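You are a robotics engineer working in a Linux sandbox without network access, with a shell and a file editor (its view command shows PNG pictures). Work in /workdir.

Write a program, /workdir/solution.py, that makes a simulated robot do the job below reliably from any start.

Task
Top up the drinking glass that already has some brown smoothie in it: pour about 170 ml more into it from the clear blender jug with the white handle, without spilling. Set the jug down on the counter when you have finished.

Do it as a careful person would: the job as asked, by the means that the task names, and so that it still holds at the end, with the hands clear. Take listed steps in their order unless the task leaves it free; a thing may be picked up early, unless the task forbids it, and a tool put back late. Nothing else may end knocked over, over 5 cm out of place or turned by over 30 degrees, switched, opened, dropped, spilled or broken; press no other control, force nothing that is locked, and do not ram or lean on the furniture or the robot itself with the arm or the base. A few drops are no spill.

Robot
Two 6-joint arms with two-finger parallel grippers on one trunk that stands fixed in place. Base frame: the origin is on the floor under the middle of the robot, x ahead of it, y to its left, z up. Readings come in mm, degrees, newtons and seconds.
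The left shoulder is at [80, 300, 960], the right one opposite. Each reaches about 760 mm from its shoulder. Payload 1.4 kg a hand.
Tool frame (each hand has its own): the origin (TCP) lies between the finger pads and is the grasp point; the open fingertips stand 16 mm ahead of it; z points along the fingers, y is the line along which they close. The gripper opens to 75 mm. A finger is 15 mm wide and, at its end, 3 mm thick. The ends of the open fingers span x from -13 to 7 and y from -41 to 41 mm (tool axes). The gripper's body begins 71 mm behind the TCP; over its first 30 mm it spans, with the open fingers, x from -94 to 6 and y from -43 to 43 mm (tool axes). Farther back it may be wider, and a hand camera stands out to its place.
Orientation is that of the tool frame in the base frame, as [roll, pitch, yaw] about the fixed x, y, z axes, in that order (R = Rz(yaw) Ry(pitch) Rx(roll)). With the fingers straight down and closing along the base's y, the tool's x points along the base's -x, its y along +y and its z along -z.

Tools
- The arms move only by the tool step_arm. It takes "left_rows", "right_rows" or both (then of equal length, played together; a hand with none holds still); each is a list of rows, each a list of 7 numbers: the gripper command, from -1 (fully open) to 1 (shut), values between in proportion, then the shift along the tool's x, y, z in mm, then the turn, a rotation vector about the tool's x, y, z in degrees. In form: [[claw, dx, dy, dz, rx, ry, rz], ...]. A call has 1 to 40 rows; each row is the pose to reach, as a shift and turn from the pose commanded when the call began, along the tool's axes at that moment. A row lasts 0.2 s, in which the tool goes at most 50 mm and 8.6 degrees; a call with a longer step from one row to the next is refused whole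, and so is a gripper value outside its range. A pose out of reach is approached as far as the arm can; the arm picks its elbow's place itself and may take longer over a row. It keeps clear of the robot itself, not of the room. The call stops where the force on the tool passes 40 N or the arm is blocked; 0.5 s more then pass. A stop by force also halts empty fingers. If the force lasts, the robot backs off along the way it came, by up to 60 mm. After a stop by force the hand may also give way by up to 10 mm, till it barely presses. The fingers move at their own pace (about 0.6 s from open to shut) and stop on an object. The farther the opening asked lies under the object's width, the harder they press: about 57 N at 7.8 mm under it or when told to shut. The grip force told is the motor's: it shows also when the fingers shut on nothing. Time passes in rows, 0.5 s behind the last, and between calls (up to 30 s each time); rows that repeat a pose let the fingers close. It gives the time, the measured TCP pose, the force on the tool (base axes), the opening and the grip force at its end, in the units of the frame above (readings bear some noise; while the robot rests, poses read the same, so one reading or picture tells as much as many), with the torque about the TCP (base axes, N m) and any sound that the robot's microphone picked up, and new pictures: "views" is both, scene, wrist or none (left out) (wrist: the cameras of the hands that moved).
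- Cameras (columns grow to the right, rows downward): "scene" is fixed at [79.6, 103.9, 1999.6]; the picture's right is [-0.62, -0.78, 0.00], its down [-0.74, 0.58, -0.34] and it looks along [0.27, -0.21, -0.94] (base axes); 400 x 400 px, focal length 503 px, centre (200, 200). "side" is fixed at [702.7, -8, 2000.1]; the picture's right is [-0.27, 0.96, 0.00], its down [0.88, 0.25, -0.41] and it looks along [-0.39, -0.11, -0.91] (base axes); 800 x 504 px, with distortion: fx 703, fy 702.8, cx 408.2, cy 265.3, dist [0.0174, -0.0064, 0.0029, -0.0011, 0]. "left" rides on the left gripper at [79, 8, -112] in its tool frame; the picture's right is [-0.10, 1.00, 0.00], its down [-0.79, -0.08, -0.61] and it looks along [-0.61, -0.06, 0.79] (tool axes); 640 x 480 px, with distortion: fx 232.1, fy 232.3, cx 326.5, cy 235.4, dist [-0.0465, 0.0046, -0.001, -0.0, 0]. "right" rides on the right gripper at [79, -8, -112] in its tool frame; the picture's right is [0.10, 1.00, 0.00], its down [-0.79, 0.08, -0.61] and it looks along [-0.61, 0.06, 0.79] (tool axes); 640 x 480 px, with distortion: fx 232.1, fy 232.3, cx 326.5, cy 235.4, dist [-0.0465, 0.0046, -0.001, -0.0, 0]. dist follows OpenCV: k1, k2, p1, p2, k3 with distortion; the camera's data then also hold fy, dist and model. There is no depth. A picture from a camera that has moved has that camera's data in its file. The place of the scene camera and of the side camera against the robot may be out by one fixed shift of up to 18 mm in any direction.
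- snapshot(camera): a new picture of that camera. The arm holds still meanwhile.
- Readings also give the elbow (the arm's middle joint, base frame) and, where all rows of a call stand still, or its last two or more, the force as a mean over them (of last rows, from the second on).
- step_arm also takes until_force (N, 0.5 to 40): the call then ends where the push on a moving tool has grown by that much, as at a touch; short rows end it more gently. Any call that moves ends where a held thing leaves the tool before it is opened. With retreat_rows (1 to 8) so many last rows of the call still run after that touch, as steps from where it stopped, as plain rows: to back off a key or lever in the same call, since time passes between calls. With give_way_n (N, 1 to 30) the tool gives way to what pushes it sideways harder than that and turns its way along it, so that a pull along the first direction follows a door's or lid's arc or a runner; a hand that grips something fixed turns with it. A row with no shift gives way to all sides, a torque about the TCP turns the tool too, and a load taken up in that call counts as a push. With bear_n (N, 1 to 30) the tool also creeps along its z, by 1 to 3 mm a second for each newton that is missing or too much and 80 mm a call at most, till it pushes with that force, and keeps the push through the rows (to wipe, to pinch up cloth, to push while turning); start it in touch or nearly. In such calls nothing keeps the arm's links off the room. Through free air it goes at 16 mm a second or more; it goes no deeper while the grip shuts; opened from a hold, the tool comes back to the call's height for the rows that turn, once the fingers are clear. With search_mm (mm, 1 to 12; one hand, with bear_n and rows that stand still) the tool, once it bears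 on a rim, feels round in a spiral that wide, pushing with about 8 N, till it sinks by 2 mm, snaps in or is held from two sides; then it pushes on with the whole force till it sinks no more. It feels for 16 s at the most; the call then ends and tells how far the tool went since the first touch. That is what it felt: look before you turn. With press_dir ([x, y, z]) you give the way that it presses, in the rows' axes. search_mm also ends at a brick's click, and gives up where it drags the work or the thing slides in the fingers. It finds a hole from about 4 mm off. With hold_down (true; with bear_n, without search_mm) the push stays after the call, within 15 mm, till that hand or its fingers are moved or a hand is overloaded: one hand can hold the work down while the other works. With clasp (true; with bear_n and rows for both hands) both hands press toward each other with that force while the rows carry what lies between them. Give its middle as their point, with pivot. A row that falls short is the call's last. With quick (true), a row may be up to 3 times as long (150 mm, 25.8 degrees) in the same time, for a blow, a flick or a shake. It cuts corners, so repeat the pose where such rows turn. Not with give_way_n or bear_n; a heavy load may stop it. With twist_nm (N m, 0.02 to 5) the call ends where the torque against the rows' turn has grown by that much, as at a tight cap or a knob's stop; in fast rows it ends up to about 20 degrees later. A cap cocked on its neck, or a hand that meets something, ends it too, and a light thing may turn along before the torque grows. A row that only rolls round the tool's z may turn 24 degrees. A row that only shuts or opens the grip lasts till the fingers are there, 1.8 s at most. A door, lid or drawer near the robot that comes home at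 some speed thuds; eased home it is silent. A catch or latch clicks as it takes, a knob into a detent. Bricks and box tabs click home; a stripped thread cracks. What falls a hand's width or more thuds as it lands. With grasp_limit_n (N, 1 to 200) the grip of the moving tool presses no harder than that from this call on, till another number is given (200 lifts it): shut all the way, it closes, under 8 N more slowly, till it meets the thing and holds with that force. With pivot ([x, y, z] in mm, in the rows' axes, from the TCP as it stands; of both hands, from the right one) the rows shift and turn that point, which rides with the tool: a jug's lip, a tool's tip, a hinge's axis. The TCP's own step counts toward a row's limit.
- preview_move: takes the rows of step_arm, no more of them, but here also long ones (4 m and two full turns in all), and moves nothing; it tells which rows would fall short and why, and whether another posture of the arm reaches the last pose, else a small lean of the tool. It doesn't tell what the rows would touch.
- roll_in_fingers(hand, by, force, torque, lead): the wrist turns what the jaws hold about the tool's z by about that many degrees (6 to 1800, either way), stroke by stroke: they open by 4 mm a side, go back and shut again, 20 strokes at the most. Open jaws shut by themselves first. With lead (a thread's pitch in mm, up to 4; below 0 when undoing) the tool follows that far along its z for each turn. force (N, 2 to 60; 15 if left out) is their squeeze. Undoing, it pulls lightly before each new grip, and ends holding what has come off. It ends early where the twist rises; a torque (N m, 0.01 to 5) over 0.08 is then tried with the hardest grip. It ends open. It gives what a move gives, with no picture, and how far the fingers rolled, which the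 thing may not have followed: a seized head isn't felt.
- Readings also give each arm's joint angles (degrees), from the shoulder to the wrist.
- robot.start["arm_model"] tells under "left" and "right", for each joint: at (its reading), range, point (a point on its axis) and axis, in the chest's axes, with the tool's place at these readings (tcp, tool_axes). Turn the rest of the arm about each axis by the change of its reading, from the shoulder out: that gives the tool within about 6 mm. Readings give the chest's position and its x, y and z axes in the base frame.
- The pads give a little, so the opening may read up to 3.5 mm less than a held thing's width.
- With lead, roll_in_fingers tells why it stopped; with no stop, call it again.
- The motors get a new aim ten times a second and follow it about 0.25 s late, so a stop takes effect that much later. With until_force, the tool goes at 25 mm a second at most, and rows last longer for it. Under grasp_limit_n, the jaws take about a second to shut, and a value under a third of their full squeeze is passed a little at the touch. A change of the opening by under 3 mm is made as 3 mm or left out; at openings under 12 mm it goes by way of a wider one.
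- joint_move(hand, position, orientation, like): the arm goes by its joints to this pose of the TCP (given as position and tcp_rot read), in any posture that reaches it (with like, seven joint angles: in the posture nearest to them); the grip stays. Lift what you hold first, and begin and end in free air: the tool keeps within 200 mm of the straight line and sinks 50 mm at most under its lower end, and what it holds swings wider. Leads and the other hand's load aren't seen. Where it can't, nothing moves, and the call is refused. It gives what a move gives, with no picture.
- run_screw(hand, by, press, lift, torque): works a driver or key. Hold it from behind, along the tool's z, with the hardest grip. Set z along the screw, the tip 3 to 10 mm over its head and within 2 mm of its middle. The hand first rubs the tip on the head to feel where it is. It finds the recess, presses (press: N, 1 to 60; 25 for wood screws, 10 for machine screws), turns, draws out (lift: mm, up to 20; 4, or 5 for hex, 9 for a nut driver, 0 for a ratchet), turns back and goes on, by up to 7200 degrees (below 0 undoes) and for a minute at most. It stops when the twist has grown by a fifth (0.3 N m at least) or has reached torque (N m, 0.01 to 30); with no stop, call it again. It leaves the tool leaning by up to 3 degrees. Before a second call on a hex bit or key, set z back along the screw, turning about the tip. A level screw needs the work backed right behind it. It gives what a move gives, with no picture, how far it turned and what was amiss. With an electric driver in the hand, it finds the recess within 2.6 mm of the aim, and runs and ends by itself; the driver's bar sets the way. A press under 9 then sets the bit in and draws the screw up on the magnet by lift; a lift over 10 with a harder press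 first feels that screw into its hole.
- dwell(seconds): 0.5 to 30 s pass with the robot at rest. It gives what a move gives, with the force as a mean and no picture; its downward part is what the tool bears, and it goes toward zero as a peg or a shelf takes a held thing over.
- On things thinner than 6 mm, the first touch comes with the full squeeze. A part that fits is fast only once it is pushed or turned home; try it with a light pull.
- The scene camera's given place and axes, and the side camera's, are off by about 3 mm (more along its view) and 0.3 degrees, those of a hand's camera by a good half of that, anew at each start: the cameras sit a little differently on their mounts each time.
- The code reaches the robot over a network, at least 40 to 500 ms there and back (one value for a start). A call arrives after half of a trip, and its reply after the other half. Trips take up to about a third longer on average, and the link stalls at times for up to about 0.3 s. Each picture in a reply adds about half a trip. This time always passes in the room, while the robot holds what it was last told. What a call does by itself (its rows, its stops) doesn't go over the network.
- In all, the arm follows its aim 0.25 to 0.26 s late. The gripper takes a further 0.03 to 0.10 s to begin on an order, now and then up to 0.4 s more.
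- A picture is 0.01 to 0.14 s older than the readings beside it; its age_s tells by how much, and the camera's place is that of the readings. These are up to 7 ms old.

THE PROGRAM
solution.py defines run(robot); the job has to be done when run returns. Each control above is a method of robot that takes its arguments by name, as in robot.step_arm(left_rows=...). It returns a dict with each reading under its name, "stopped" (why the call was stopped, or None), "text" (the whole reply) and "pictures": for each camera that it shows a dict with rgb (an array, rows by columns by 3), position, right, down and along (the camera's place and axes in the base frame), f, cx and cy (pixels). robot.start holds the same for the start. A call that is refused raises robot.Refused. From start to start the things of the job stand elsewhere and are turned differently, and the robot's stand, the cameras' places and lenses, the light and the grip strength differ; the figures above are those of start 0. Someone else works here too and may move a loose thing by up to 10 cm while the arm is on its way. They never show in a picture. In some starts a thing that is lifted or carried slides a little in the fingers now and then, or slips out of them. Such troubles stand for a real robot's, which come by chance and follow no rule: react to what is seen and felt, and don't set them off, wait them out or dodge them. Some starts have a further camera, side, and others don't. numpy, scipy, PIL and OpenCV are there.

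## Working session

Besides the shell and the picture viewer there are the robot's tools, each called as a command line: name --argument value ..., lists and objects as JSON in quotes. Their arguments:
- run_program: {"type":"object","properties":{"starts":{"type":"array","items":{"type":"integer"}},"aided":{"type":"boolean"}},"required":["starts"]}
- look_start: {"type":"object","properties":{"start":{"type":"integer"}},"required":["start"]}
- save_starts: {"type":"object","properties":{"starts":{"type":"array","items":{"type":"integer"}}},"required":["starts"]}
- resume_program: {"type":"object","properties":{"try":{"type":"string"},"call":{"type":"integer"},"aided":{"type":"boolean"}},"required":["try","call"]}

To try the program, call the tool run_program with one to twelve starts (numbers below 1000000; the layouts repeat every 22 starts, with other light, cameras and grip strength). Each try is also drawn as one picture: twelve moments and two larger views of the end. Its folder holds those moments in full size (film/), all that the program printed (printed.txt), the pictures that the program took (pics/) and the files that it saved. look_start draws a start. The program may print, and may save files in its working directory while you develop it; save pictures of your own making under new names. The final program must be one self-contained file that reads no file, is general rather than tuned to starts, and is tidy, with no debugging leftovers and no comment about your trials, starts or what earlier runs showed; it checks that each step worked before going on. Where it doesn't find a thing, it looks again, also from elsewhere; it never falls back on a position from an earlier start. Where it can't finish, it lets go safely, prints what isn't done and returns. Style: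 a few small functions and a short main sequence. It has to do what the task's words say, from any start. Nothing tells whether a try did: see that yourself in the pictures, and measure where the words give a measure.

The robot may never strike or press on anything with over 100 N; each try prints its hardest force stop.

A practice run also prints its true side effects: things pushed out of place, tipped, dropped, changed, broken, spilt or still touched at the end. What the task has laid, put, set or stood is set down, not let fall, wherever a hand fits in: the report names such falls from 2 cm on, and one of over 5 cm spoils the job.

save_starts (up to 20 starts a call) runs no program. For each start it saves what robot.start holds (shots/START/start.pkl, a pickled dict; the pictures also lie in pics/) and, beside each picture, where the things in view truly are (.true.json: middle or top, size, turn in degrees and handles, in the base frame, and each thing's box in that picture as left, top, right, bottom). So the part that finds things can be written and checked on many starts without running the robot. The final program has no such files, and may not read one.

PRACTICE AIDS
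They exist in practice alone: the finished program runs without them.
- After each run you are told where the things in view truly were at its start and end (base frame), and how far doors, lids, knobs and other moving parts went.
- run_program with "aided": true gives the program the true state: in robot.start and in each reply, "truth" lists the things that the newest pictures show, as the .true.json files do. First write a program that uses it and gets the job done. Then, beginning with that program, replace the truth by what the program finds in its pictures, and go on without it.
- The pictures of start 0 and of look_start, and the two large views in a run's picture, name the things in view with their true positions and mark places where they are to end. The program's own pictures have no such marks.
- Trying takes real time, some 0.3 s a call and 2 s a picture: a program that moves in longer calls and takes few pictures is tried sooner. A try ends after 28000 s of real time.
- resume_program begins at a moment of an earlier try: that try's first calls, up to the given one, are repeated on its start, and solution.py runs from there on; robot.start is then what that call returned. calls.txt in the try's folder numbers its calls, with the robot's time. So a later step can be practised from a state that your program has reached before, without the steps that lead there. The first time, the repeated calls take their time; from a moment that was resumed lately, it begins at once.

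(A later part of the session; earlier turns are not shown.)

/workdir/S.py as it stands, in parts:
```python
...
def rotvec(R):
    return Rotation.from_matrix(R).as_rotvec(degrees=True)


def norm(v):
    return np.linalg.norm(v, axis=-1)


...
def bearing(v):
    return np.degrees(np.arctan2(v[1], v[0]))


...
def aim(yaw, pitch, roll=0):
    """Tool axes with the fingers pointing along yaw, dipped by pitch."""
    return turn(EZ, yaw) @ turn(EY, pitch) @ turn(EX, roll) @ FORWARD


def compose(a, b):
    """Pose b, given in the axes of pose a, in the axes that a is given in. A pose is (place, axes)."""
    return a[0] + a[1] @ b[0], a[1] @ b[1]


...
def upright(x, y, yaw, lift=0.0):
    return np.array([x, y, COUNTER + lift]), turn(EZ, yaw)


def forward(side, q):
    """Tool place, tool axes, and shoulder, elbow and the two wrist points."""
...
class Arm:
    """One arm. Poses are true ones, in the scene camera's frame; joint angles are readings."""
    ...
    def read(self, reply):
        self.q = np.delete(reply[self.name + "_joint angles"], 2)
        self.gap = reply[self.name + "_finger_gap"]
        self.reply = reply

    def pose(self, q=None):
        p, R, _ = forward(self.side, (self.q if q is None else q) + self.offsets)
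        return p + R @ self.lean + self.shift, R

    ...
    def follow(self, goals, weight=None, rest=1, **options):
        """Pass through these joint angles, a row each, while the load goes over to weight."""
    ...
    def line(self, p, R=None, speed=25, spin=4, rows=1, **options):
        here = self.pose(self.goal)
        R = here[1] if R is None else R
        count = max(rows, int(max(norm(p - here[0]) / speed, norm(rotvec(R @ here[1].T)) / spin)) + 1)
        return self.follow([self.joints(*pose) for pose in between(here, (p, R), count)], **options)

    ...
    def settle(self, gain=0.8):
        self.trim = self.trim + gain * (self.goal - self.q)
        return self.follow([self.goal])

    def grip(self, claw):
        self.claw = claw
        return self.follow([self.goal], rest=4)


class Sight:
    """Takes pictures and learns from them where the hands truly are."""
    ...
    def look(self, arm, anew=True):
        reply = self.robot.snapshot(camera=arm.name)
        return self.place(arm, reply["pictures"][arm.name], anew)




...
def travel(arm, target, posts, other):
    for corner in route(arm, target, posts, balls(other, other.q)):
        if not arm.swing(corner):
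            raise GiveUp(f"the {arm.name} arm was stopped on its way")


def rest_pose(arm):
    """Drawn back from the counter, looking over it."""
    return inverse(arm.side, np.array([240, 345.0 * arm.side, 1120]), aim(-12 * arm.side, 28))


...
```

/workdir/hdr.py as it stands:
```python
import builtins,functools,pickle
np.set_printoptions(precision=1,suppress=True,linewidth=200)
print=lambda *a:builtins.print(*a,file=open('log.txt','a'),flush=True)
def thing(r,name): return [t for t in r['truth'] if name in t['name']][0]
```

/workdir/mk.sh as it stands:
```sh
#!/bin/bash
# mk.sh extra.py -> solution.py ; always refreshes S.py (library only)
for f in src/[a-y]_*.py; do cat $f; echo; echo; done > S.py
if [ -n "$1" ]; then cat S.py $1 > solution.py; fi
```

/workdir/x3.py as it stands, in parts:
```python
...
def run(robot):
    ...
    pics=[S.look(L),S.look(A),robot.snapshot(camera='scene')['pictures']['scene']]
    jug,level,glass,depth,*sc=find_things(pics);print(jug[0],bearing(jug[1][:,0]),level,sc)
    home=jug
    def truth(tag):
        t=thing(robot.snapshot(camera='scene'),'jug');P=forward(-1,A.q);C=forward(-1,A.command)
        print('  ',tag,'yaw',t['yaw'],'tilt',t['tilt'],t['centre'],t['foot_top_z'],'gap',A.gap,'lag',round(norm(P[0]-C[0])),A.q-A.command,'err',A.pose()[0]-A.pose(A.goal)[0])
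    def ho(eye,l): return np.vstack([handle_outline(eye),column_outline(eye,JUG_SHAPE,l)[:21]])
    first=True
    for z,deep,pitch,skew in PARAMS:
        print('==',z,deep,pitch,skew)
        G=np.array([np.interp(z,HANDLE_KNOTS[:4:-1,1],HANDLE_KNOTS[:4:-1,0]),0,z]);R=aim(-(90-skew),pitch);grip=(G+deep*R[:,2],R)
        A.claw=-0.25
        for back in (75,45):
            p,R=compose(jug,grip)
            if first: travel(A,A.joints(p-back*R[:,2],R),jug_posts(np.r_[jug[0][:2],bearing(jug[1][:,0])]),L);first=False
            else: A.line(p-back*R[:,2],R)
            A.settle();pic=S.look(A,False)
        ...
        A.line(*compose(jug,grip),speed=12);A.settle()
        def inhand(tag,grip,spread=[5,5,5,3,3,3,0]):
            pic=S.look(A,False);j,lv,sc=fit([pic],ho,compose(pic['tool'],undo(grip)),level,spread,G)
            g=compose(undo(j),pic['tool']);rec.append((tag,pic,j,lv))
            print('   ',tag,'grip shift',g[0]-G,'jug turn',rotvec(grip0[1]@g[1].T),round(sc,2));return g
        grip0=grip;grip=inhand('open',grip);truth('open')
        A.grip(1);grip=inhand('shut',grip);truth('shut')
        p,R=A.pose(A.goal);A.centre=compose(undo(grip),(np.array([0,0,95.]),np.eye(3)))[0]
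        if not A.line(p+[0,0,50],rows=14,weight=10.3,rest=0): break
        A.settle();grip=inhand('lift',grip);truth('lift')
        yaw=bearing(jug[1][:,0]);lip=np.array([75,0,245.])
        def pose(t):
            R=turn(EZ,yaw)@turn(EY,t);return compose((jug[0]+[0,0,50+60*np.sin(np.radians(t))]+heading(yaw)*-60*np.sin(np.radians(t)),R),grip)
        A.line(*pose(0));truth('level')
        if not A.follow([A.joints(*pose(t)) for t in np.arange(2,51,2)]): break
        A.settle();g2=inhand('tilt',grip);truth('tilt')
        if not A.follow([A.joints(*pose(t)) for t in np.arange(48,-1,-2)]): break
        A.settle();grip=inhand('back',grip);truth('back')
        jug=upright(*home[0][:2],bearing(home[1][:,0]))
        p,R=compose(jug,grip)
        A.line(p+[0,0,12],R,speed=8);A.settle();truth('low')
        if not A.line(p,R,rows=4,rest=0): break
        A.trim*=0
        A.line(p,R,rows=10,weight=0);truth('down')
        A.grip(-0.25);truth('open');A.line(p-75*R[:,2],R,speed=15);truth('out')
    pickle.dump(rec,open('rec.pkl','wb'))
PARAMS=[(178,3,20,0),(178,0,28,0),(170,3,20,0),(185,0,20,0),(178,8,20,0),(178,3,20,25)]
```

```bash
cd /workdir; cat hdr.py - > x4.py <<'E'
def run(robot):
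    L,A=Arm(robot,'left'),Arm(robot,'right');S=Sight(robot,(L,A))
    travel(L,rest_pose(L),[],A);S.look(L);L.claw=1
    for rest,step in ((1,0.5),(0,0.5),(3,2)):
        L.line(np.array([520,330,1050.]),aim(0,55));S.look(L);L.line(np.array([520,330,955.]));L.settle()
        for k in range(60):
            ok=L.follow([L.goal+[0,0,0,step if k*step>10 else 2,0,0]],rest=rest) if k else 1
            P=forward(1,L.q);C=forward(1,L.command)
            print(k,L.q-L.command,round(norm(P[0]-C[0])),round(norm(rotvec(P[1]@C[1].T)),1),L.reply['left_ft_force'],L.reply['t'])
            if not ok or abs(L.q-L.command).max()>27: break
        L.line(L.pose(L.q)[0]+[0,0,60],aim(0,55))
E
sed -i 's/step if k\*step>10 else 2/step if abs(L.q-L.command).max()>10 else 3/' x4.py; ./mk.sh x4.py
```

```text
(no output)
```

run_program --starts '[15]' --aided true

```text
start 15: the program ran to its end; ended at 244 s after 194 calls; force stops 1, the hardest at 40 N; side effects: none; picture: runs/016_start15/film.png
truly, at the start (base frame, mm): blender jug middle [559.0, -155.0, 1063.0], turned 85.0 degrees; patterned glass middle [513.0, 59.0, 997.0], turned 89.0 degrees; top left drawer middle [624.0, 445.0, 813.0], slid to 0.0 (shut 0.0, open 475.0); pulse button middle [653.0, 540.0, 986.0], slid to -0.0 (shut 0.0, open 4.0)
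truly, at the end (base frame, mm): blender jug middle [559.0, -155.0, 1063.0], turned 85.0 degrees; patterned glass middle [513.0, 59.0, 997.0], turned 89.0 degrees; top left drawer middle [624.0, 445.0, 813.0], slid to 0.0 (shut 0.0, open 475.0); pulse button middle [653.0, 540.0, 986.0], slid to -0.0 (shut 0.0, open 4.0); blender speed dial middle [647.0, 600.0, 993.0], turned to 0.0 degrees (shut 0.0, open 135.0); second left drawer middle [624.0, 445.0, 662.0], slid to 0.0 (shut 0.0, open 475.0)
truly, parts that move: top left drawer slides from 0 (shut) to 475 (open) mm: 0 at the start, 0 to 0 on the way, 0 at the end; pulse button slides from 0 (shut) to 4 (open) mm: -0 at the start, -0 to -0 on the way, -0 at the end; blender speed dial turns from 0 (shut) to 135 (open) degrees: 0 at the start, 0 to 0 on the way, 0 at the end; drive coupling turns from 0 (shut) to 360 (open) degrees: 0 at the start, 0 to 0 on the way, 0 at the end; second left drawer slides from 0 (shut) to 475 (open) mm: 0 at the start, 0 to 0 on the way, 0 at the end
```

```bash
cd /workdir; cat runs/016_start15/log.txt
```

```text
0 [-0.2  0.1 -0.9  1.  -0.5 -0.4] 3 0.5 [1.3, 0.9, 3.2] 10.6
1 [-0.1 -0.1 -0.7 -2.  -0.1 -0.3] 14 2.8 [5.6, 0.7, 2.6] 11.7
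2 [-0.  -0.1 -0.9 -4.   0.  -0.3] 24 5.0 [0.8, 0.6, 1.2] 12.8
3 [-0.1 -0.2 -1.  -5.8  0.  -0.3] 32 7.0 [1.8, 0.8, 0.2] 13.9
4 [-0.  -0.4 -1.2 -7.   0.1 -0.3] 39 8.6 [5.8, 0.8, 2.8] 15.0
5 [-0.1 -0.5 -1.6 -7.8  0.1 -0.3] 45 9.9 [6.5, 1.0, 4.7] 16.1
6 [-0.1 -0.5 -2.  -8.9  0.1 -0.3] 52 11.4 [2.2, 0.2, 1.4] 17.2
7 [-0.1 -0.9 -2.1 -9.6  0.1 -0.3] 56 12.6 [7.3, 0.6, 5.4] 18.4
8 [ -0.1  -1.   -2.3 -10.8   0.1  -0.4] 62 14.1 [7.2, 1.1, 5.2] 19.5
9 [ -0.   -1.   -2.4 -10.7   0.2  -0.4] 62 14.1 [7.6, -0.2, 4.8] 20.6
10 [ -0.2  -1.   -2.5 -10.4   0.1  -0.4] 61 13.9 [5.0, -0.1, 4.2] 21.7
11 [ -0.2  -1.1  -2.5 -10.5   0.1  -0.4] 62 14.1 [8.0, 0.3, 4.4] 22.8
12 [ -0.1  -1.1  -2.5 -10.8   0.1  -0.3] 63 14.4 [3.2, 0.4, 4.3] 23.9
13 [ -0.2  -1.2  -2.4 -11.1   0.1  -0.4] 64 14.7 [6.3, 1.6, 4.4] 25.0
14 [ -0.1  -1.2  -2.5 -11.3   0.1  -0.4] 65 15.0 [5.4, 0.5, 3.1] 26.1
15 [ -0.1  -1.2  -2.5 -11.7   0.2  -0.3] 67 15.4 [7.2, 1.0, 5.2] 27.3
16 [ -0.1  -1.2  -2.6 -11.4   0.1  -0.4] 66 15.2 [6.0, 0.5, 4.7] 28.4
17 [ -0.1  -1.3  -2.5 -11.3   0.1  -0.4] 65 15.1 [4.7, 0.6, 5.0] 29.5
18 [ -0.2  -1.4  -2.6 -11.3   0.1  -0.4] 66 15.3 [6.3, 0.8, 3.8] 30.6
19 [ -0.1  -1.4  -2.6 -11.5   0.1  -0.4] 66 15.5 [5.1, 1.2, 6.5] 31.7
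20 [ -0.1  -1.5  -2.6 -11.9   0.1  -0.4] 68 16.0 [7.2, 0.6, 5.1] 32.8
21 [ -0.1  -1.5  -2.6 -11.8   0.1  -0.4] 67 15.9 [7.5, 1.6, 5.8] 34.0
22 [ -0.1  -1.5  -2.6 -12.1   0.2  -0.3] 69 16.2 [7.0, 1.5, 5.8] 35.1
23 [ -0.1  -1.7  -2.5 -12.4   0.2  -0.3] 69 16.6 [8.8, 1.4, 6.5] 36.2
24 [ -0.1  -1.7  -2.6 -12.1   0.1  -0.4] 69 16.4 [6.5, 0.1, 5.3] 37.4
25 [ -0.2  -1.6  -2.7 -11.9   0.1  -0.4] 68 16.2 [4.5, 0.2, 5.5] 38.4
26 [ -0.2  -1.7  -2.7 -12.2   0.1  -0.4] 69 16.6 [8.2, 1.1, 8.0] 39.6
27 [ -0.2  -1.7  -2.7 -12.2   0.1  -0.4] 69 16.6 [5.9, 1.5, 6.1] 40.7
28 [ -0.1  -1.7  -2.7 -12.6   0.1  -0.4] 71 17.0 [6.9, 0.3, 6.4] 41.8
29 [ -0.1  -1.8  -2.7 -12.5   0.2  -0.4] 70 17.0 [5.8, 0.9, 6.6] 42.9
30 [ -0.1  -1.8  -2.7 -12.5   0.2  -0.4] 70 17.0 [6.0, 0.4, 6.6] 44.0
31 [ -0.1  -1.8  -2.8 -12.6   0.2  -0.4] 71 17.2 [5.8, 0.7, 5.9] 45.1
32 [ -0.1  -1.8  -2.8 -12.5   0.2  -0.2] 70 17.1 [7.9, 0.5, 7.4] 46.2
33 [ -0.1  -1.8  -2.8 -12.7   0.2  -0.2] 71 17.3 [8.1, 0.6, 7.0] 47.3
34 [ -0.3  -1.8  -2.9 -12.8   0.1  -0.4] 72 17.5 [6.8, 0.2, 5.8] 48.5
35 [ -0.2  -1.8  -2.9 -12.6   0.1  -0.4] 71 17.3 [5.8, 1.0, 5.6] 49.6
36 [ -0.2  -1.8  -3.  -12.5   0.2  -0.4] 71 17.3 [4.3, 0.1, 5.9] 50.7
37 [ -0.2  -1.8  -3.  -12.4   0.1  -0.4] 70 17.2 [9.8, 0.4, 8.5] 51.8
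38 [ -0.3  -1.8  -3.  -12.4   0.1  -0.4] 70 17.2 [5.8, 1.1, 6.2] 52.9
39 [ -0.1  -1.9  -2.9 -12.8   0.2  -0.4] 71 17.6 [8.8, 0.3, 6.8] 54.0
40 [ -0.2  -1.9  -3.  -12.6   0.2  -0.4] 70 17.5 [8.1, 0.6, 7.9] 55.2
41 [ -0.2  -1.9  -3.  -12.6   0.1  -0.5] 70 17.5 [5.8, 1.1, 5.9] 56.3
42 [ -0.1  -1.9  -3.  -12.6   0.2  -0.4] 70 17.5 [6.7, 1.0, 7.5] 57.4
43 [ -0.2  -1.9  -2.9 -12.6   0.2  -0.4] 69 17.4 [6.2, 1.3, 7.5] 58.5
44 [ -0.1  -2.   -2.9 -12.6   0.2  -0.4] 69 17.5 [7.9, 1.4, 8.3] 59.8
45 [ -0.3  -1.9  -3.  -12.3   0.2  -0.4] 68 17.2 [5.9, 0.7, 7.2] 60.9
46 [ -0.1  -1.9  -2.9 -12.5   0.2  -0.4] 68 17.3 [8.9, 1.4, 7.9] 62.0
47 [ -0.3  -1.9  -2.9 -12.3   0.2  -0.4] 67 17.1 [6.3, -0.6, 8.1] 63.2
48 [ -0.2  -2.   -2.9 -12.6   0.2  -0.4] 68 17.5 [8.7, -0.1, 8.8] 64.5
49 [ -0.3  -1.8  -2.9 -11.1   0.2  -0.4] 61 15.8 [5.1, 0.0, 3.5] 65.5
50 [ -0.3  -1.8  -2.9 -11.1   0.2  -0.4] 61 15.8 [6.7, 0.1, 6.9] 66.7
51 [-0.2 -1.7 -2.6 -9.   0.2 -0.5] 51 13.3 [5.4, 0.1, 8.6] 67.8
52 [-0.3 -0.4 -0.3 -0.2  0.2 -0.4] 4 0.9 [0.1, 0.2, 1.3] 68.9
53 [-0.3 -0.3 -0.3 -0.2  0.2 -0.3] 3 0.8 [-1.3, 0.3, 0.1] 70.1
54 [-0.1 -0.2 -0.2 -0.2  0.3 -0.3] 2 0.7 [0.0, 0.7, 1.0] 71.2
55 [-0.2 -0.2 -0.2 -0.4  0.3 -0.2] 3 0.8 [1.6, 0.4, 1.5] 72.3
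56 [-0.2 -0.2 -0.2 -0.1  0.3 -0.2] 2 0.6 [-1.6, 0.0, 0.1] 73.5
57 [-0.2 -0.2 -0.2 -0.1  0.3 -0.2] 2 0.6 [-0.5, 0.5, 0.1] 74.6
58 [-0.1 -0.1 -0.2 -0.1  0.3 -0.2] 2 0.5 [-1.1, 1.2, 0.3] 75.7
59 [-0.1 -0.1 -0.2 -0.1  0.3 -0.2] 2 0.5 [-0.8, 0.3, -0.5] 76.8
0 [-0.2 -0.2 -0.8  1.5  0.1 -0.1] 4 0.5 [1.7, -0.1, 2.8] 87.6
1 [-0.3 -0.3 -0.6 -1.6 -0.  -0.1] 13 2.5 [-1.8, 0.2, -0.4] 88.7
2 [-0.3 -0.3 -0.7 -4.3 -0.  -0.1] 24 5.3 [-0.5, 0.3, -0.5] 89.6
3 [-0.3 -0.4 -0.8 -6.3  0.1 -0.2] 34 7.5 [0.4, -1.1, 1.4] 90.6
4 [-0.3 -0.4 -1.5 -6.6  0.2 -0.2] 39 8.5 [7.8, -0.3, 4.3] 91.5
5 [-0.3 -0.6 -1.6 -8.1  0.1 -0.2] 47 10.3 [5.8, 0.1, 2.5] 92.4
6 [-0.2 -0.8 -1.9 -8.9  0.2 -0.3] 52 11.6 [6.8, 1.0, 4.3] 93.3
7 [ -0.2  -1.   -2.  -10.4   0.2  -0.3] 59 13.4 [4.7, 0.2, 4.0] 94.3
8 [ -0.2  -1.1  -1.9 -10.3   0.2  -0.3] 58 13.3 [5.4, 0.3, 4.4] 95.2
9 [ -0.2  -1.1  -2.  -10.3   0.2  -0.3] 59 13.4 [5.7, 0.3, 3.5] 96.1
10 [ -0.3  -1.2  -2.1 -10.2   0.1  -0.3] 59 13.5 [3.5, -0.4, 4.9] 97.1
11 [ -0.3  -1.2  -2.1 -10.4   0.1  -0.4] 60 13.7 [3.9, -0.1, 4.1] 97.9
12 [ -0.3  -1.3  -2.1 -10.5   0.1  -0.3] 61 13.9 [4.4, 0.3, 4.2] 98.8
13 [ -0.2  -1.3  -2.2 -10.4   0.2  -0.3] 61 13.9 [4.3, -0.6, 3.6] 99.7
14 [ -0.2  -1.3  -2.3 -10.7   0.2  -0.3] 63 14.3 [4.7, -0.5, 4.2] 100.6
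15 [ -0.2  -1.3  -2.3 -10.9   0.2  -0.4] 63 14.5 [7.8, 0.6, 5.0] 101.5
16 [ -0.3  -1.3  -2.4 -10.7   0.2  -0.4] 63 14.4 [4.0, -0.2, 3.7] 102.4
17 [ -0.3  -1.5  -2.3 -11.1   0.2  -0.4] 64 14.9 [8.1, 1.0, 7.0] 103.3
18 [ -0.3  -1.4  -2.4 -11.2   0.2  -0.4] 65 15.0 [8.3, 0.0, 6.5] 104.3
19 [ -0.3  -1.5  -2.4 -11.5   0.2  -0.4] 66 15.4 [7.9, 0.6, 6.1] 105.2
20 [ -0.2  -1.5  -2.4 -11.7   0.2  -0.4] 67 15.6 [7.5, 0.3, 4.8] 106.2
21 [ -0.2  -1.5  -2.6 -11.    0.2  -0.5] 65 15.1 [2.5, 0.1, 4.2] 107.1
22 [ -0.3  -1.5  -2.6 -11.5   0.2  -0.5] 67 15.6 [6.5, 0.5, 6.1] 108.0
23 [ -0.3  -1.6  -2.5 -11.7   0.1  -0.5] 67 15.8 [8.6, -0.2, 6.5] 108.9
24 [ -0.2  -1.6  -2.6 -11.7   0.2  -0.5] 68 15.9 [6.8, -1.2, 6.2] 109.8
25 [ -0.2  -1.6  -2.6 -12.1   0.2  -0.5] 69 16.3 [3.1, -0.1, 4.5] 110.7
26 [ -0.2  -1.7  -2.6 -12.1   0.2  -0.5] 69 16.4 [7.7, -0.3, 7.1] 111.7
27 [ -0.3  -1.7  -2.7 -12.1   0.2  -0.5] 70 16.5 [4.3, -1.3, 5.4] 112.6
28 [ -0.4  -1.7  -2.7 -12.3   0.2  -0.5] 71 16.7 [5.5, 0.5, 5.8] 113.5
29 [ -0.3  -1.7  -2.8 -12.2   0.2  -0.5] 71 16.7 [5.1, 0.6, 4.6] 114.4
30 [ -0.3  -1.7  -2.8 -12.7   0.2  -0.5] 72 17.2 [9.4, 1.2, 7.9] 115.3
31 [ -0.2  -1.8  -2.7 -12.8   0.3  -0.4] 72 17.3 [6.8, 0.4, 5.6] 116.2
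32 [ -0.2  -1.8  -2.9 -12.4   0.3  -0.5] 72 17.1 [6.8, 1.0, 5.5] 117.2
33 [ -0.3  -1.8  -2.8 -12.8   0.2  -0.5] 73 17.4 [6.9, 0.4, 6.8] 118.0
34 [ -0.3  -1.9  -2.8 -12.9   0.2  -0.4] 73 17.6 [5.5, -0.3, 6.1] 119.0
35 [ -0.4  -1.9  -2.8 -12.8   0.2  -0.6] 72 17.5 [6.0, -0.2, 6.2] 119.9
36 [ -0.3  -1.9  -2.9 -12.9   0.2  -0.6] 73 17.7 [6.5, 0.6, 6.5] 120.8
37 [ -0.4  -1.9  -2.9 -13.    0.2  -0.5] 73 17.8 [9.2, 0.3, 7.1] 121.8
38 [ -0.5  -1.9  -2.9 -13.2   0.2  -0.6] 74 18.0 [7.3, 0.1, 8.5] 122.7
39 [ -0.3  -2.   -2.9 -13.4   0.3  -0.6] 75 18.3 [7.9, 0.2, 5.8] 123.6
40 [ -0.4  -2.   -2.9 -13.6   0.1  -0.6] 75 18.5 [5.8, -0.3, 5.4] 124.6
41 [ -0.4  -1.9  -3.  -13.2   0.2  -0.6] 74 18.1 [5.5, 0.7, 6.0] 125.5
42 [ -0.4  -2.   -3.  -13.3   0.2  -0.6] 74 18.3 [9.2, 1.4, 8.1] 126.4
43 [ -0.5  -2.   -3.  -13.2   0.1  -0.6] 74 18.2 [7.3, 0.1, 7.0] 127.4
44 [ -0.3  -2.1  -3.  -13.4   0.3  -0.6] 75 18.5 [7.3, 0.9, 7.4] 128.3
45 [ -0.3  -2.   -3.  -13.3   0.2  -0.6] 74 18.3 [6.5, -0.5, 7.6] 129.2
46 [ -0.4  -2.1  -3.1 -13.5   0.2  -0.6] 75 18.7 [9.4, -0.3, 8.1] 130.1
47 [ -0.3  -2.1  -3.  -12.9   0.2  -0.7] 72 18.0 [7.3, 0.4, 7.4] 131.0
48 [ -0.3  -2.1  -3.  -13.2   0.2  -0.6] 73 18.3 [7.5, 0.1, 8.1] 132.0
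49 [ -0.3  -2.1  -3.  -13.7   0.2  -0.6] 75 18.8 [9.6, 0.7, 7.8] 132.9
50 [ -0.4  -2.   -3.2 -13.4   0.2  -0.6] 74 18.6 [7.7, 0.0, 7.1] 133.8
51 [ -0.3  -2.1  -3.1 -13.3   0.2  -0.7] 73 18.5 [8.5, 1.5, 9.0] 134.9
52 [ -0.4  -2.   -3.2 -13.1   0.2  -0.7] 72 18.3 [6.1, 0.0, 8.3] 135.8
53 [ -0.3  -2.1  -3.1 -12.9   0.3  -0.6] 71 18.1 [6.5, 0.6, 3.7] 136.8
54 [ -0.4  -2.1  -3.1 -12.6   0.2  -0.7] 69 17.8 [9.4, -0.3, 8.2] 137.7
55 [ -0.5  -2.1  -3.  -12.7   0.2  -0.7] 69 17.8 [9.5, -0.2, 10.0] 138.6
56 [ -0.5  -2.1  -3.  -12.5   0.3  -0.6] 68 17.6 [7.5, 0.3, 7.1] 139.5
57 [ -0.5  -2.1  -3.  -12.7   0.2  -0.6] 69 17.8 [7.8, -0.1, 7.5] 140.4
58 [ -0.3  -2.1  -3.  -12.5   0.3  -0.7] 68 17.6 [5.3, 0.9, 7.8] 141.3
59 [ -0.4  -2.   -2.7 -10.3   0.3  -0.6] 57 15.0 [6.7, -0.7, 7.3] 142.3
STOP stopped in row 5 (left hand): the force on the tool passed its limit at 40 N (the readings are from after the stop); the commanded pose is now the measured one
0 [0.  0.  0.  0.  0.1 0. ] 0 0.1 [1.5, 0.3, -0.2] 151.2
1 [ 0.1  0.  -0.2 -2.1  0.1  0. ] 10 2.3 [2.7, -0.1, 0.2] 152.6
2 [-0.1  0.  -0.8 -2.8  0.1  0. ] 17 3.6 [-1.2, -0.6, -1.0] 154.2
3 [ 0.  -0.1 -1.  -5.   0.1  0. ] 28 6.1 [2.5, 0.2, 1.3] 155.8
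4 [ 0.  -0.1 -1.3 -6.   0.1 -0.1] 34 7.4 [4.1, 1.2, 1.6] 157.3
5 [ 0.  -0.3 -1.4 -7.6  0.1 -0.1] 42 9.3 [4.6, 0.3, 2.6] 158.8
6 [ 0.  -0.7 -1.6 -7.7  0.1 -0.1] 45 10.0 [4.0, 0.7, 2.5] 160.3
7 [ 0.1 -0.9 -1.7 -8.9  0.1 -0.1] 50 11.5 [6.7, 1.3, 4.9] 161.8
8 [ 0.  -1.  -2.  -9.2  0.1 -0.2] 53 12.2 [7.6, 0.5, 4.8] 163.4
9 [  0.   -1.1  -2.2 -10.    0.1  -0.2] 57 13.3 [5.0, 0.6, 4.2] 164.9
10 [  0.   -1.3  -2.3 -10.6   0.1  -0.1] 60 14.2 [5.2, 1.1, 4.6] 166.4
11 [  0.1  -1.3  -2.5 -11.1   0.1  -0.1] 63 14.9 [5.2, 0.2, 4.7] 167.9
12 [  0.   -1.4  -2.5 -11.7   0.   -0.2] 65 15.6 [8.2, 2.0, 6.7] 169.4
13 [  0.   -1.5  -2.6 -10.7   0.   -0.2] 61 14.8 [5.2, 0.7, 4.8] 170.9
14 [ -0.1  -1.6  -2.6 -11.3  -0.1  -0.3] 63 15.5 [7.3, 0.2, 7.2] 172.5
15 [  0.   -1.5  -2.7 -10.9   0.   -0.1] 61 15.1 [5.0, 0.7, 5.5] 174.0
16 [ 0.  -1.4 -2.7 -9.1 -0.1 -0.2] 52 13.2 [5.2, 0.5, 6.1] 175.6
17 [ 0.1 -0.3 -0.4 -0.5  0.  -0.1] 4 1.2 [-0.4, -0.1, -0.2] 177.2
18 [ 0.  -0.1 -0.4 -0.3  0.  -0.1] 3 0.8 [1.8, 0.4, 0.8] 178.7
19 [ 0.  -0.1 -0.3 -0.3  0.  -0.1] 3 0.7 [1.1, 0.1, 1.3] 180.3
20 [ 0.  -0.1 -0.2 -0.2  0.  -0.1] 2 0.5 [0.3, 0.5, 1.0] 181.8
21 [ 0.  -0.1 -0.2 -0.2  0.  -0.1] 2 0.5 [0.0, 0.3, 0.1] 183.3
22 [ 0.  -0.1 -0.2 -0.2  0.  -0.1] 2 0.5 [0.1, 0.1, 0.6] 184.8
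23 [ 0.  -0.1 -0.2 -0.2  0.  -0.1] 2 0.5 [-0.9, -0.5, -0.7] 186.4
24 [ 0.  -0.1 -0.2 -0.2  0.  -0.1] 2 0.5 [-0.9, 0.0, -0.2] 187.9
25 [ 0.  -0.1 -0.2 -0.2  0.  -0.1] 2 0.5 [-0.5, 0.7, -0.3] 189.4
26 [ 0.  -0.1 -0.2 -0.2  0.  -0.1] 2 0.5 [0.6, -0.2, 0.5] 190.9
27 [ 0.  -0.1 -0.2 -0.2  0.  -0.1] 2 0.5 [-0.1, 0.3, 0.4] 192.4
28 [ 0.  -0.1 -0.2 -0.2  0.  -0.1] 2 0.5 [-0.7, 0.7, 0.6] 194.0
29 [ 0.  -0.1 -0.2 -0.2  0.  -0.1] 2 0.5 [-1.2, 0.2, 0.7] 195.6
30 [ 0.  -0.1 -0.2 -0.2  0.  -0.1] 2 0.5 [-0.4, 0.5, 0.8] 197.1
31 [ 0.  -0.1 -0.2 -0.2  0.  -0.1] 2 0.5 [-0.9, -0.4, -0.7] 198.6
32 [ 0.  -0.1 -0.2 -0.2  0.  -0.1] 2 0.5 [-1.0, -0.4, 0.0] 200.1
33 [ 0.  -0.1 -0.2 -0.2  0.  -0.1] 2 0.5 [-1.4, -0.5, 0.5] 201.7
34 [ 0.  -0.1 -0.2 -0.2  0.  -0.1] 2 0.5 [-0.9, -0.8, 1.2] 203.2
35 [ 0.  -0.1 -0.2 -0.2  0.  -0.1] 2 0.5 [-0.5, -0.4, 0.0] 204.7
36 [ 0.  -0.1 -0.2 -0.2  0.  -0.1] 2 0.5 [-0.9, 0.2, 0.5] 206.2
37 [ 0.  -0.1 -0.2 -0.2  0.  -0.1] 2 0.5 [0.2, 0.0, 0.2] 207.7
38 [ 0.  -0.1 -0.2 -0.2  0.  -0.1] 2 0.5 [-0.3, 0.2, 0.5] 209.2
39 [ 0.  -0.1 -0.2 -0.1  0.  -0.1] 1 0.4 [-1.1, 0.1, 1.1] 210.8
40 [ 0.  -0.1 -0.2 -0.1  0.  -0.1] 1 0.4 [-0.4, -0.3, 0.0] 212.3
41 [ 0.  -0.1 -0.2 -0.1  0.  -0.1] 1 0.4 [-0.6, 0.9, 0.3] 213.8
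42 [ 0.  -0.1 -0.2 -0.1  0.  -0.1] 1 0.4 [0.0, 0.0, -0.3] 215.3
43 [ 0.  -0.1 -0.2 -0.1  0.  -0.1] 1 0.4 [0.1, -0.4, -0.2] 216.8
44 [ 0.  -0.1 -0.2 -0.1  0.  -0.1] 1 0.4 [-1.4, -0.3, 0.6] 218.3
45 [ 0.  -0.1 -0.2 -0.1  0.  -0.1] 1 0.4 [-0.4, -0.1, -0.4] 219.8
46 [ 0.  -0.1 -0.2 -0.1  0.  -0.1] 1 0.4 [-1.0, 0.1, 0.9] 221.3
47 [ 0.  -0.1 -0.2 -0.1  0.  -0.1] 1 0.4 [-0.4, 0.4, 0.9] 222.8
48 [ 0.  -0.1 -0.2 -0.1  0.  -0.1] 1 0.4 [-0.8, -0.2, -0.2] 224.3
49 [ 0.  -0.1 -0.2 -0.1  0.  -0.1] 1 0.4 [-0.3, 1.0, 0.1] 225.9
50 [ 0.  -0.1 -0.2 -0.1  0.  -0.1] 1 0.4 [-1.0, 0.0, 0.4] 227.4
51 [ 0.  -0.1 -0.2 -0.1  0.  -0.1] 1 0.4 [-0.8, -0.4, 0.4] 228.8
52 [ 0.  -0.1 -0.2 -0.1  0.  -0.1] 1 0.4 [-0.1, 0.1, 0.3] 230.4
53 [ 0.  -0.1 -0.2 -0.1  0.  -0.1] 1 0.4 [-1.3, -0.4, 0.4] 232.0
54 [ 0.  -0.1 -0.2 -0.1  0.  -0.1] 1 0.4 [-0.6, 0.1, -0.4] 233.5
55 [ 0.  -0.1 -0.2 -0.1  0.  -0.1] 1 0.4 [-1.0, -0.4, 0.5] 235.0
56 [ 0.  -0.1 -0.2 -0.1  0.  -0.1] 1 0.4 [-1.1, 0.0, 0.8] 236.5
57 [ 0.   0.  -0.2 -0.1  0.  -0.1] 1 0.3 [0.0, 0.6, 0.3] 238.2
58 [ 0.   0.  -0.2 -0.1  0.  -0.1] 1 0.3 [0.2, -0.3, -0.4] 239.8
59 [ 0.   0.  -0.2 -0.1  0.  -0.1] 1 0.3 [0.1, 0.5, 0.3] 241.3
STOP stopped in row 10 (left hand): the arm was blocked (hand on something outside); the commanded pose is now the measured one
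```

```bash
cd /workdir; python3 - <<'E'
s=open('x3.py').read()
a=s.index("        if not A.line(p+[0,0,50]");b=s.index("    pickle.dump")
s=s[:a]+'''        yaw=bearing(jug[1][:,0])
        def at(d,h): return compose(upright(*jug[0][:2],yaw+d,h),grip)
        A.line(*at(0,10),rows=6,weight=5);truth('half');A.line(*at(25,5),rows=14);truth('turned')
        A.line(*at(25,35),rows=10,weight=10.3);A.settle();truth('up')
        for d in np.arange(24,-40,-STEP):
            q=A.q.copy();c=A.command.copy()
            ok=A.line(*at(d,35),rest=REST)
            P=forward(-1,A.q);C=forward(-1,A.command)
            print(d,A.q-A.command,round(norm(P[0]-C[0])),round(norm(rotvec(P[1]@C[1].T)),1),'moved',round(norm(P[0]-forward(-1,q)[0]),1),round(norm(C[0]-forward(-1,c)[0]),1))
            if not ok: break
        A.line(*at(d,0),rows=6,weight=0)
        jug=upright(*jug[0][:2],yaw+d)
        A.line(*at(0,0),rows=14);jug=upright(*jug[0][:2],yaw);truth('back')
        p,R=A.pose(A.goal);A.grip(-0.25);A.line(p-75*R[:,2],R,speed=15)
'''+s[b:]
s=s.replace('for z,deep,pitch,skew in PARAMS','for z,deep,pitch,skew,STEP,REST in PARAMS')
s=s[:s.index('PARAMS=[')]+'PARAMS=[(178,3,20,0,3,1),(178,3,20,0,3,0)]\n'
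open('x5.py','w').write(s)
E
./mk.sh x5.py
```

```text
(no output)
```

run_program --starts '[15]' --aided true

```text
start 15: the program ran to its end; ended at 102 s after 78 calls; force stops 0; side effects: none; picture: runs/017_start15/film.png
truly, at the start (base frame, mm): blender jug middle [559.0, -155.0, 1063.0], turned 85.0 degrees; patterned glass middle [513.0, 59.0, 997.0], turned 89.0 degrees; top left drawer middle [624.0, 445.0, 813.0], slid to 0.0 (shut 0.0, open 475.0); pulse button middle [653.0, 540.0, 986.0], slid to -0.0 (shut 0.0, open 4.0)
truly, at the end (base frame, mm): blender jug middle [566.0, -150.0, 1063.0], turned 85.0 degrees; patterned glass middle [513.0, 59.0, 997.0], turned 89.0 degrees; spinach leaf middle [693.0, -413.0, 960.0], turned -101.0 degrees; blender lid middle [780.0, -270.0, 964.0], turned -90.0 degrees; spinach leaf middle [768.0, -374.0, 959.0], turned 21.0 degrees; wooden board middle [735.0, -472.0, 948.0], turned -90.0 degrees; spinach leaf middle [767.0, -441.0, 959.0], turned 38.0 degrees; spinach leaf middle [706.0, -536.0, 958.0], turned -124.0 degrees; spinach leaf middle [784.0, -488.0, 960.0], turned -128.0 degrees
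truly, parts that move: top left drawer slides from 0 (shut) to 475 (open) mm: 0 at the start, 0 to 0 on the way, 0 at the end; pulse button slides from 0 (shut) to 4 (open) mm: -0 at the start, -0 to -0 on the way, -0 at the end
```

```bash
cd /workdir; grep -v -e pre -e open -e shut runs/017_start15/log.txt | cut -c1-170
```

```text
[ 567.6 -127.6  940. ] 86.03354268154023 107.0358123323869 [np.float64(0.4284287602279009), np.float64(0.4494130265648539)]
== 178 3 20 0
   half yaw 84.0 tilt 1 [560.0, -155.0, 1063.0] [939.0, 1188.0] gap 17.1 lag 61 [-0.   2.4  1.5  7.5 -0.4 -2.8] err [ 3.6  1.3 -3.6]
   turned yaw 106.0 tilt 0 [574.0, -166.0, 1063.0] [940.0, 1186.0] gap 17.1 lag 50 [-0.3  1.   2.1  5.7  3.  -3.4] err [-0.  -9.9  2.3]
STOP stopped in row 11 (right hand): the arm was blocked; the commanded pose is now the measured one
   up yaw 107.0 tilt 4 [564.0, -173.0, 1066.0] [939.0, 1193.0] gap 17.4 lag 1 [-0.1  0.   0.   0.   0.   0.1] err [ 0.1 -0.9  0. ]
24 [-0.5  1.1  0.7  2.3  1.2 -1.6] 25 4.3 moved 5.9 28.0
21 [-0.5  1.3  0.7  1.7  0.3 -1.6] 25 3.8 moved 4.7 6.5
18 [-0.3  1.4  0.9  1.3  0.3 -1.3] 25 3.7 moved 6.0 6.5
15 [-0.2  1.6  0.9  1.  -0.2 -1.1] 25 3.6 moved 5.8 6.5
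12 [-0.1  1.7  1.   0.7 -0.4 -0.8] 25 3.6 moved 5.9 6.5
9 [-0.   2.   0.7  0.8 -0.6 -0.6] 25 3.6 moved 5.6 6.5
6 [-0.   2.1  0.6  0.8 -0.9 -0.3] 26 3.6 moved 6.1 6.5
3 [ 0.1  1.9  0.7  0.8 -1.  -0.3] 25 3.8 moved 7.5 6.5
0 [-0.   1.9  0.7  1.  -1.4 -0. ] 25 3.9 moved 6.6 6.5
-3 [ 0.1  1.8  0.7  1.2 -1.5  0.1] 25 4.0 moved 7.5 6.5
-6 [-0.   1.7  1.   1.2 -2.1  0.3] 27 4.3 moved 6.7 6.5
-9 [ 0.2  1.7  1.1  0.9 -2.1  0.1] 27 4.3 moved 6.8 6.5
-12 [ 0.   1.5  1.4  0.5 -2.8 -0.1] 27 4.5 moved 6.1 6.5
-15 [ 0.1  1.3  1.7  0.5 -2.9  0.3] 27 4.4 moved 7.5 6.5
-18 [ 0.2  0.9  1.6  1.5 -3.   0.3] 26 5.0 moved 9.8 6.5
-21 [ 0.4  0.3  1.8  1.9 -3.2 -0.2] 25 5.5 moved 9.0 6.5
-24 [ 0.2  0.2  1.8  2.1 -3.7  0.1] 25 5.7 moved 6.4 6.5
-27 [ 0.4  0.3  1.6  2.1 -4.1 -0.6] 24 6.3 moved 7.5 6.5
-30 [ 0.3  0.5  1.2  2.6 -4.6 -0.2] 25 6.5 moved 6.2 6.4
-33 [ 0.3  0.1  1.8  1.4 -4.9 -1.4] 24 6.8 moved 6.5 6.4
-36 [ 0.3  0.6  0.7  2.2 -5.3 -1.2] 24 7.1 moved 6.9 6.3
-39 [ 0.3  0.1  1.3  1.1 -5.8 -2. ] 24 7.4 moved 6.8 6.3
   back yaw 85.0 tilt 0 [551.0, -157.0, 1063.0] [940.0, 1186.0] gap 17.1 lag 6 [ 0.5 -0.5 -0.7  1.4  1.1 -0.2] err [-3.5  0.3  4.8]
== 178 3 20 0
   half yaw 83.0 tilt 3 [555.0, -156.0, 1065.0] [936.0, 1193.0] gap 16.8 lag 39 [ 0.3  1.   1.7  4.4 -1.7  0.1] err [-0.2  0.1 -3. ]
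   turned yaw 106.0 tilt 1 [571.0, -163.0, 1064.0] [939.0, 1189.0] gap 16.8 lag 23 [ 0.2  0.   2.2  1.   1.2 -0.5] err [-0.  -7.5  4.7]
   up yaw 107.0 tilt 2 [569.0, -159.0, 1094.0] [967.0, 1222.0] gap 16.8 lag 71 [-0.5  1.3  4.9  4.9  1.5 -2.7] err [-1.4 -3.3  4.9]
STOP stopped in row 1 (right hand): the arm was blocked; the commanded pose is now the measured one
24 [0. 0. 0. 0. 0. 0.] 0 0.0 moved 27.9 98.3
   back yaw 85.0 tilt 1 [567.0, -152.0, 1063.0] [938.0, 1188.0] gap 16.8 lag 15 [ 0.3  1.5 -0.9 -3.1 -0.7 -0.3] err [11.4  6.4  6.2]
```

```bash
cd /workdir; grep -rh "blocked" runs/0{03,04,05,06,07,08,09,10,11}*/{printed,log}.txt 2>/dev/null | cut -c1-200 | head -20; grep -rl blocked runs/*/*.txt; sed -n 15,30p runs/017_start15/calls.txt
```

```text
STOP stopped in row 10 (right hand): the arm was blocked; the commanded pose is now the measured one
STOP stopped in row 12 (right hand): the arm was blocked; the commanded pose is now the measured one
STOP stopped in row 6 (right hand): the arm was blocked; the commanded pose is now the measured one
stopped in row 6 (right hand): the arm was blocked; the commanded pose is now the measured one
runs/006_start15/log.txt
runs/007_start15/log.txt
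runs/008_start15/log.txt
runs/013_start15/log.txt
runs/014_start15/log.txt
runs/015_start15/log.txt
runs/016_start15/log.txt
runs/017_start15/log.txt
15 20.0 s snapshot
16 22.0 s step_arm
17 22.2 s snapshot
18 22.5 s snapshot
19 24.8 s step_arm
20 25.0 s snapshot
21 28.8 s step_arm
22 29.0 s snapshot
23 32.5 s step_arm
24 33.6 s step_arm
25 33.8 s snapshot
26 35.2 s step_arm
27 36.3 s step_arm
28 37.4 s step_arm
29 38.5 s step_arm
30 39.7 s step_arm
```

```bash
cd /workdir; python3 - <<'E'
s=open('x3.py').read()
a=s.index("        if not A.line(p+[0,0,50]");b=s.index("    pickle.dump")
s=s[:a]+'''        yaw=bearing(jug[1][:,0]);said=False
        def at(d,h,dx=0): return compose(upright(jug[0][0]+dx,jug[0][1],yaw+d,h),grip)
        def resync():
            p,R,_=forward(-1,A.q)
            A.read(robot.joint_move(hand='right',position=p.tolist(),orientation=Rotation.from_matrix(R).as_euler('xyz',degrees=True).tolist()))
            print('   resync',A.reply['stopped'],A.q-A.command)
        def test(tag,pose,**k):
            nonlocal said
            t=A.reply['t'];q=A.q.copy();ok=A.line(*pose,**k);P=forward(-1,A.q);C=forward(-1,A.command)
            print(tag,ok,A.q-A.command,round(norm(P[0]-C[0])),'dq',A.q-q,'dt',round(A.reply['t']-t,1),A.reply['right_ft_force'])
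            if not ok:
                if not said: print(A.reply['text']);said=True
                resync()
            return ok
        for d in (40,20,0):
          A.line(*at(d,0),rows=12,weight=4,rest=0);print('yaw',d)
          for tag,dx,h,k in (('hold',0,30,dict(rows=4)),('tiny',1,30,dict(rest=0)),('side',-15,30,dict(rows=5,rest=0)),('side3',0,30,dict(rows=5,rest=3)),('up3',0,45,dict(rows=5,rest=3)),('tinyF',1,45,dict(rest=1,until_force=40))):
            if A.weight<10 and not test('lift',at(d,30),rows=12,weight=10.3,rest=0): continue
            test(tag,at(d,h,dx),**k)
          A.line(*at(d,0),rows=10,weight=4,rest=0)
        A.line(*at(0,0),rows=6,weight=0)
        p,R=A.pose(A.goal);A.grip(-0.25);A.line(p-75*R[:,2],R,speed=15)
'''+s[b:]
s=s[:s.index('PARAMS=[')]+'PARAMS=[(178,3,20,0)]\n'
open('x5.py','w').write(s)
E
./mk.sh x5.py
```

```text
(no output)
```

run_program --starts '[15]' --aided true

```text
start 15: the program ran to its end; ended at 95 s after 52 calls; force stops 0; side effects: none; picture: runs/018_start15/film.png
truly, at the start (base frame, mm): blender jug middle [559.0, -155.0, 1063.0], turned 85.0 degrees; patterned glass middle [513.0, 59.0, 997.0], turned 89.0 degrees; top left drawer middle [624.0, 445.0, 813.0], slid to 0.0 (shut 0.0, open 475.0); pulse button middle [653.0, 540.0, 986.0], slid to -0.0 (shut 0.0, open 4.0)
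truly, at the end (base frame, mm): blender jug middle [552.0, -155.0, 1063.0], turned 88.0 degrees; patterned glass middle [513.0, 59.0, 997.0], turned 89.0 degrees; spinach leaf middle [693.0, -413.0, 960.0], turned -101.0 degrees; blender lid middle [780.0, -270.0, 964.0], turned -90.0 degrees; spinach leaf middle [768.0, -374.0, 959.0], turned 21.0 degrees; wooden board middle [735.0, -472.0, 948.0], turned -90.0 degrees; spinach leaf middle [767.0, -441.0, 959.0], turned 38.0 degrees; spinach leaf middle [706.0, -536.0, 958.0], turned -124.0 degrees; spinach leaf middle [784.0, -488.0, 960.0], turned -128.0 degrees
truly, parts that move: top left drawer slides from 0 (shut) to 475 (open) mm: 0 at the start, 0 to 0 on the way, 0 at the end; pulse button slides from 0 (shut) to 4 (open) mm: -0 at the start, -0 to -0 on the way, -0 at the end
```

```bash
cd /workdir; grep -v -e pre -e ' open' -e ' shut' runs/018_start15/log.txt | cut -c1-900
```

```text
[ 567.5 -127.6  940. ] 86.06697372532925 107.0977626917463 [np.float64(0.43311477837816004), np.float64(0.44966224440269126)]
== 178 3 20 0
yaw 40
lift True [-0.1  3.3  3.2  7.7  4.1 -6.3] 86 dq [  0.4   2.8 -10.2   9.2  -0.4   0.6] dt 3.1 [-8.6, 0.2, -13.7]
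hold True [-0.1  3.2  3.1  7.7  4.1 -6.3] 84 dq [ 0.  -0.1 -0.1  0.   0.   0. ] dt 1.7 [-6.0, 0.7, -12.9]
tiny True [-0.1  3.   3.5  7.7  4.1 -6.3] 85 dq [0.  0.1 0.  0.1 0.  0. ] dt 1.0 [-7.4, -0.1, -14.6]
side True [-0.1  4.7  1.9  8.2  4.2 -6.3] 90 dq [ 0.  -2.6  4.8 -1.5  0.   0. ] dt 1.7 [8.4, -0.9, -5.4]
side3 True [-0.1  2.7  3.9  6.9  4.1 -6.3] 83 dq [ 0.   2.  -4.   0.6  0.   0. ] dt 2.4 [-6.5, 0.7, -13.7]
up3 True [-0.1  2.9  3.5  7.   4.  -6.3] 81 dq [ 0.   1.7 -6.3  4.5 -0.1  0. ] dt 2.3 [-8.8, 0.3, -14.1]
tinyF True [-0.1  2.7  3.7  7.   4.  -6.3] 82 dq [ 0.   0.2 -0.2  0.1  0.   0. ] dt 1.2 [-9.0, 0.0, -15.4]
yaw 20
lift True [ 0.1  3.3  4.2 11.   2.6 -5.9] 108 dq [-0.2 -0.1 -6.7  9.   1.3  0.3] dt 3.1 [-8.3, -0.4, -16.5]
hold True [ 0.1  3.3  4.2 11.   2.6 -5.9] 108 dq [0. 0. 0. 0. 0. 0.] dt 1.7 [-5.5, 0.3, -12.9]
tiny True [ 0.1  3.1  4.3 10.9  2.6 -5.9] 107 dq [ 0.   0.1 -0.2  0.   0.   0. ] dt 0.9 [-5.6, -0.5, -13.2]
STOP stopped in row 5 (right hand): the arm was blocked; the commanded pose is now the measured one
side False [0. 0. 0. 0. 0. 0.] 0 dq [ 0.  -1.6  2.8  2.6  1.2 -2.3] dt 2.2 [-0.5, -0.7, 0.4]
t: 52.9
left_position: [239.6, 344.1, 1119.4]
left_tcp_rot: [-179.5, 61.7, 168.5]
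left_ft_force: [-0.1, -1.2, -0.2]
left_moment: [0.03, -0.05, -0.02]
left_finger_gap: 75.0
left_grasp_force: 0.0
left_joint angles: [-51.1, -44.2, 0.0, 113.1, 71.2, 38.2, -42.9]
left_elbow: [-43.0, 172.1, 1149.0]
right_position: [585.2, -250.4, 1114.2]
right_tcp_rot: [-162.7, 65.1, -149.1]
right_ft_force: [-0.5, -0.7, 0.4]
right_moment: [-0.24, 0.11, 0.2]
right_finger_gap: 16.8
right_grasp_force: 58.2
right_joint angles: [4.0, 12.1, 0.0, 84.1, 17.6, 82.7, -11.1]
right_elbow: [135.0, -295.1, 1218.0]
right joints allow a turn about the tool's z of: [120.0, -110.0]
chest position: [-0.4, 0.0, 960.2]
chest axes: [[1.0, -0.0001, 0.0001], [0.0001, 1.0, 0.0001], [-0.0001, -0.0001, 1.0]]
stops so far: 1
stopped in row 5 (right hand): the arm was blocked; the commanded pose is now the measured one
   resync None [ 0.   0.   0.   0.1  0.  -0.2]
lift True [-0.1  2.8  4.4 11.6  2.7 -6.4] 108 dq [-0.1  0.4 -1.3 -2.  -1.   2.1] dt 3.2 [-8.1, -0.5, -15.2]
side3 True [-0.1  2.8  4.4 11.6  2.7 -6.4] 108 dq [0. 0. 0. 0. 0. 0.] dt 2.3 [-6.8, -0.5, -12.2]
up3 True [-0.1  2.9  4.  10.5  2.6 -6.4] 102 dq [ 0.   0.9 -4.8  2.6 -0.1  0. ] dt 2.3 [-5.7, -1.0, -12.5]
tinyF True [-0.1  2.7  4.3 10.5  2.6 -6.4] 102 dq [0. 0. 0. 0. 0. 0.] dt 1.1 [-5.3, 0.6, -14.3]
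yaw 0
lift True [ 0.1  3.9  3.9 13.5  1.2 -5.7] 117 dq [ 0.1 -0.2 -6.4  9.1  1.2  0.7] dt 3.1 [-6.9, -1.6, -17.0]
hold True [ 0.1  3.9  3.9 13.4  1.2 -5.7] 117 dq [ 0.   0.   0.  -0.1  0.   0. ] dt 1.8 [-3.2, -0.4, -13.2]
tiny True [ 0.1  3.7  4.1 13.6  1.2 -5.7] 117 dq [ 0.   0.  -0.1  0.2  0.   0. ] dt 0.9 [-4.6, -0.4, -14.9]
STOP stopped in row 5 (right hand): the arm was blocked; the commanded pose is now the measured one
side False [0. 0. 0. 0. 0. 0.] 0 dq [ 0.1 -1.9  2.3  3.4  0.8 -1.8] dt 2.2 [-0.4, -0.1, 0.1]
   resync None [ 0.   0.1  0.   0.1  0.1 -0.1]
lift True [-0.   2.3  4.2 14.8  1.1 -6. ] 112 dq [-0.2  0.2 -1.9 -2.3 -1.   1.6] dt 3.1 [-8.4, -1.2, -14.0]
side3 True [-0.   2.3  4.1 14.7  1.1 -6. ] 111 dq [ 0.   0.  -0.1 -0.1  0.   0. ] dt 2.3 [-6.9, -1.1, -13.3]
up3 True [-0.1  3.   4.1 13.5  1.1 -6. ] 111 dq [-0.1  1.4 -4.2  2.3  0.   0. ] dt 2.4 [-4.9, -2.0, -13.0]
tinyF True [ 0.   2.8  4.3 13.6  1.1 -6. ] 112 dq [0.1 0.  0.  0.1 0.  0. ] dt 1.1 [-4.8, -0.9, -13.8]
```

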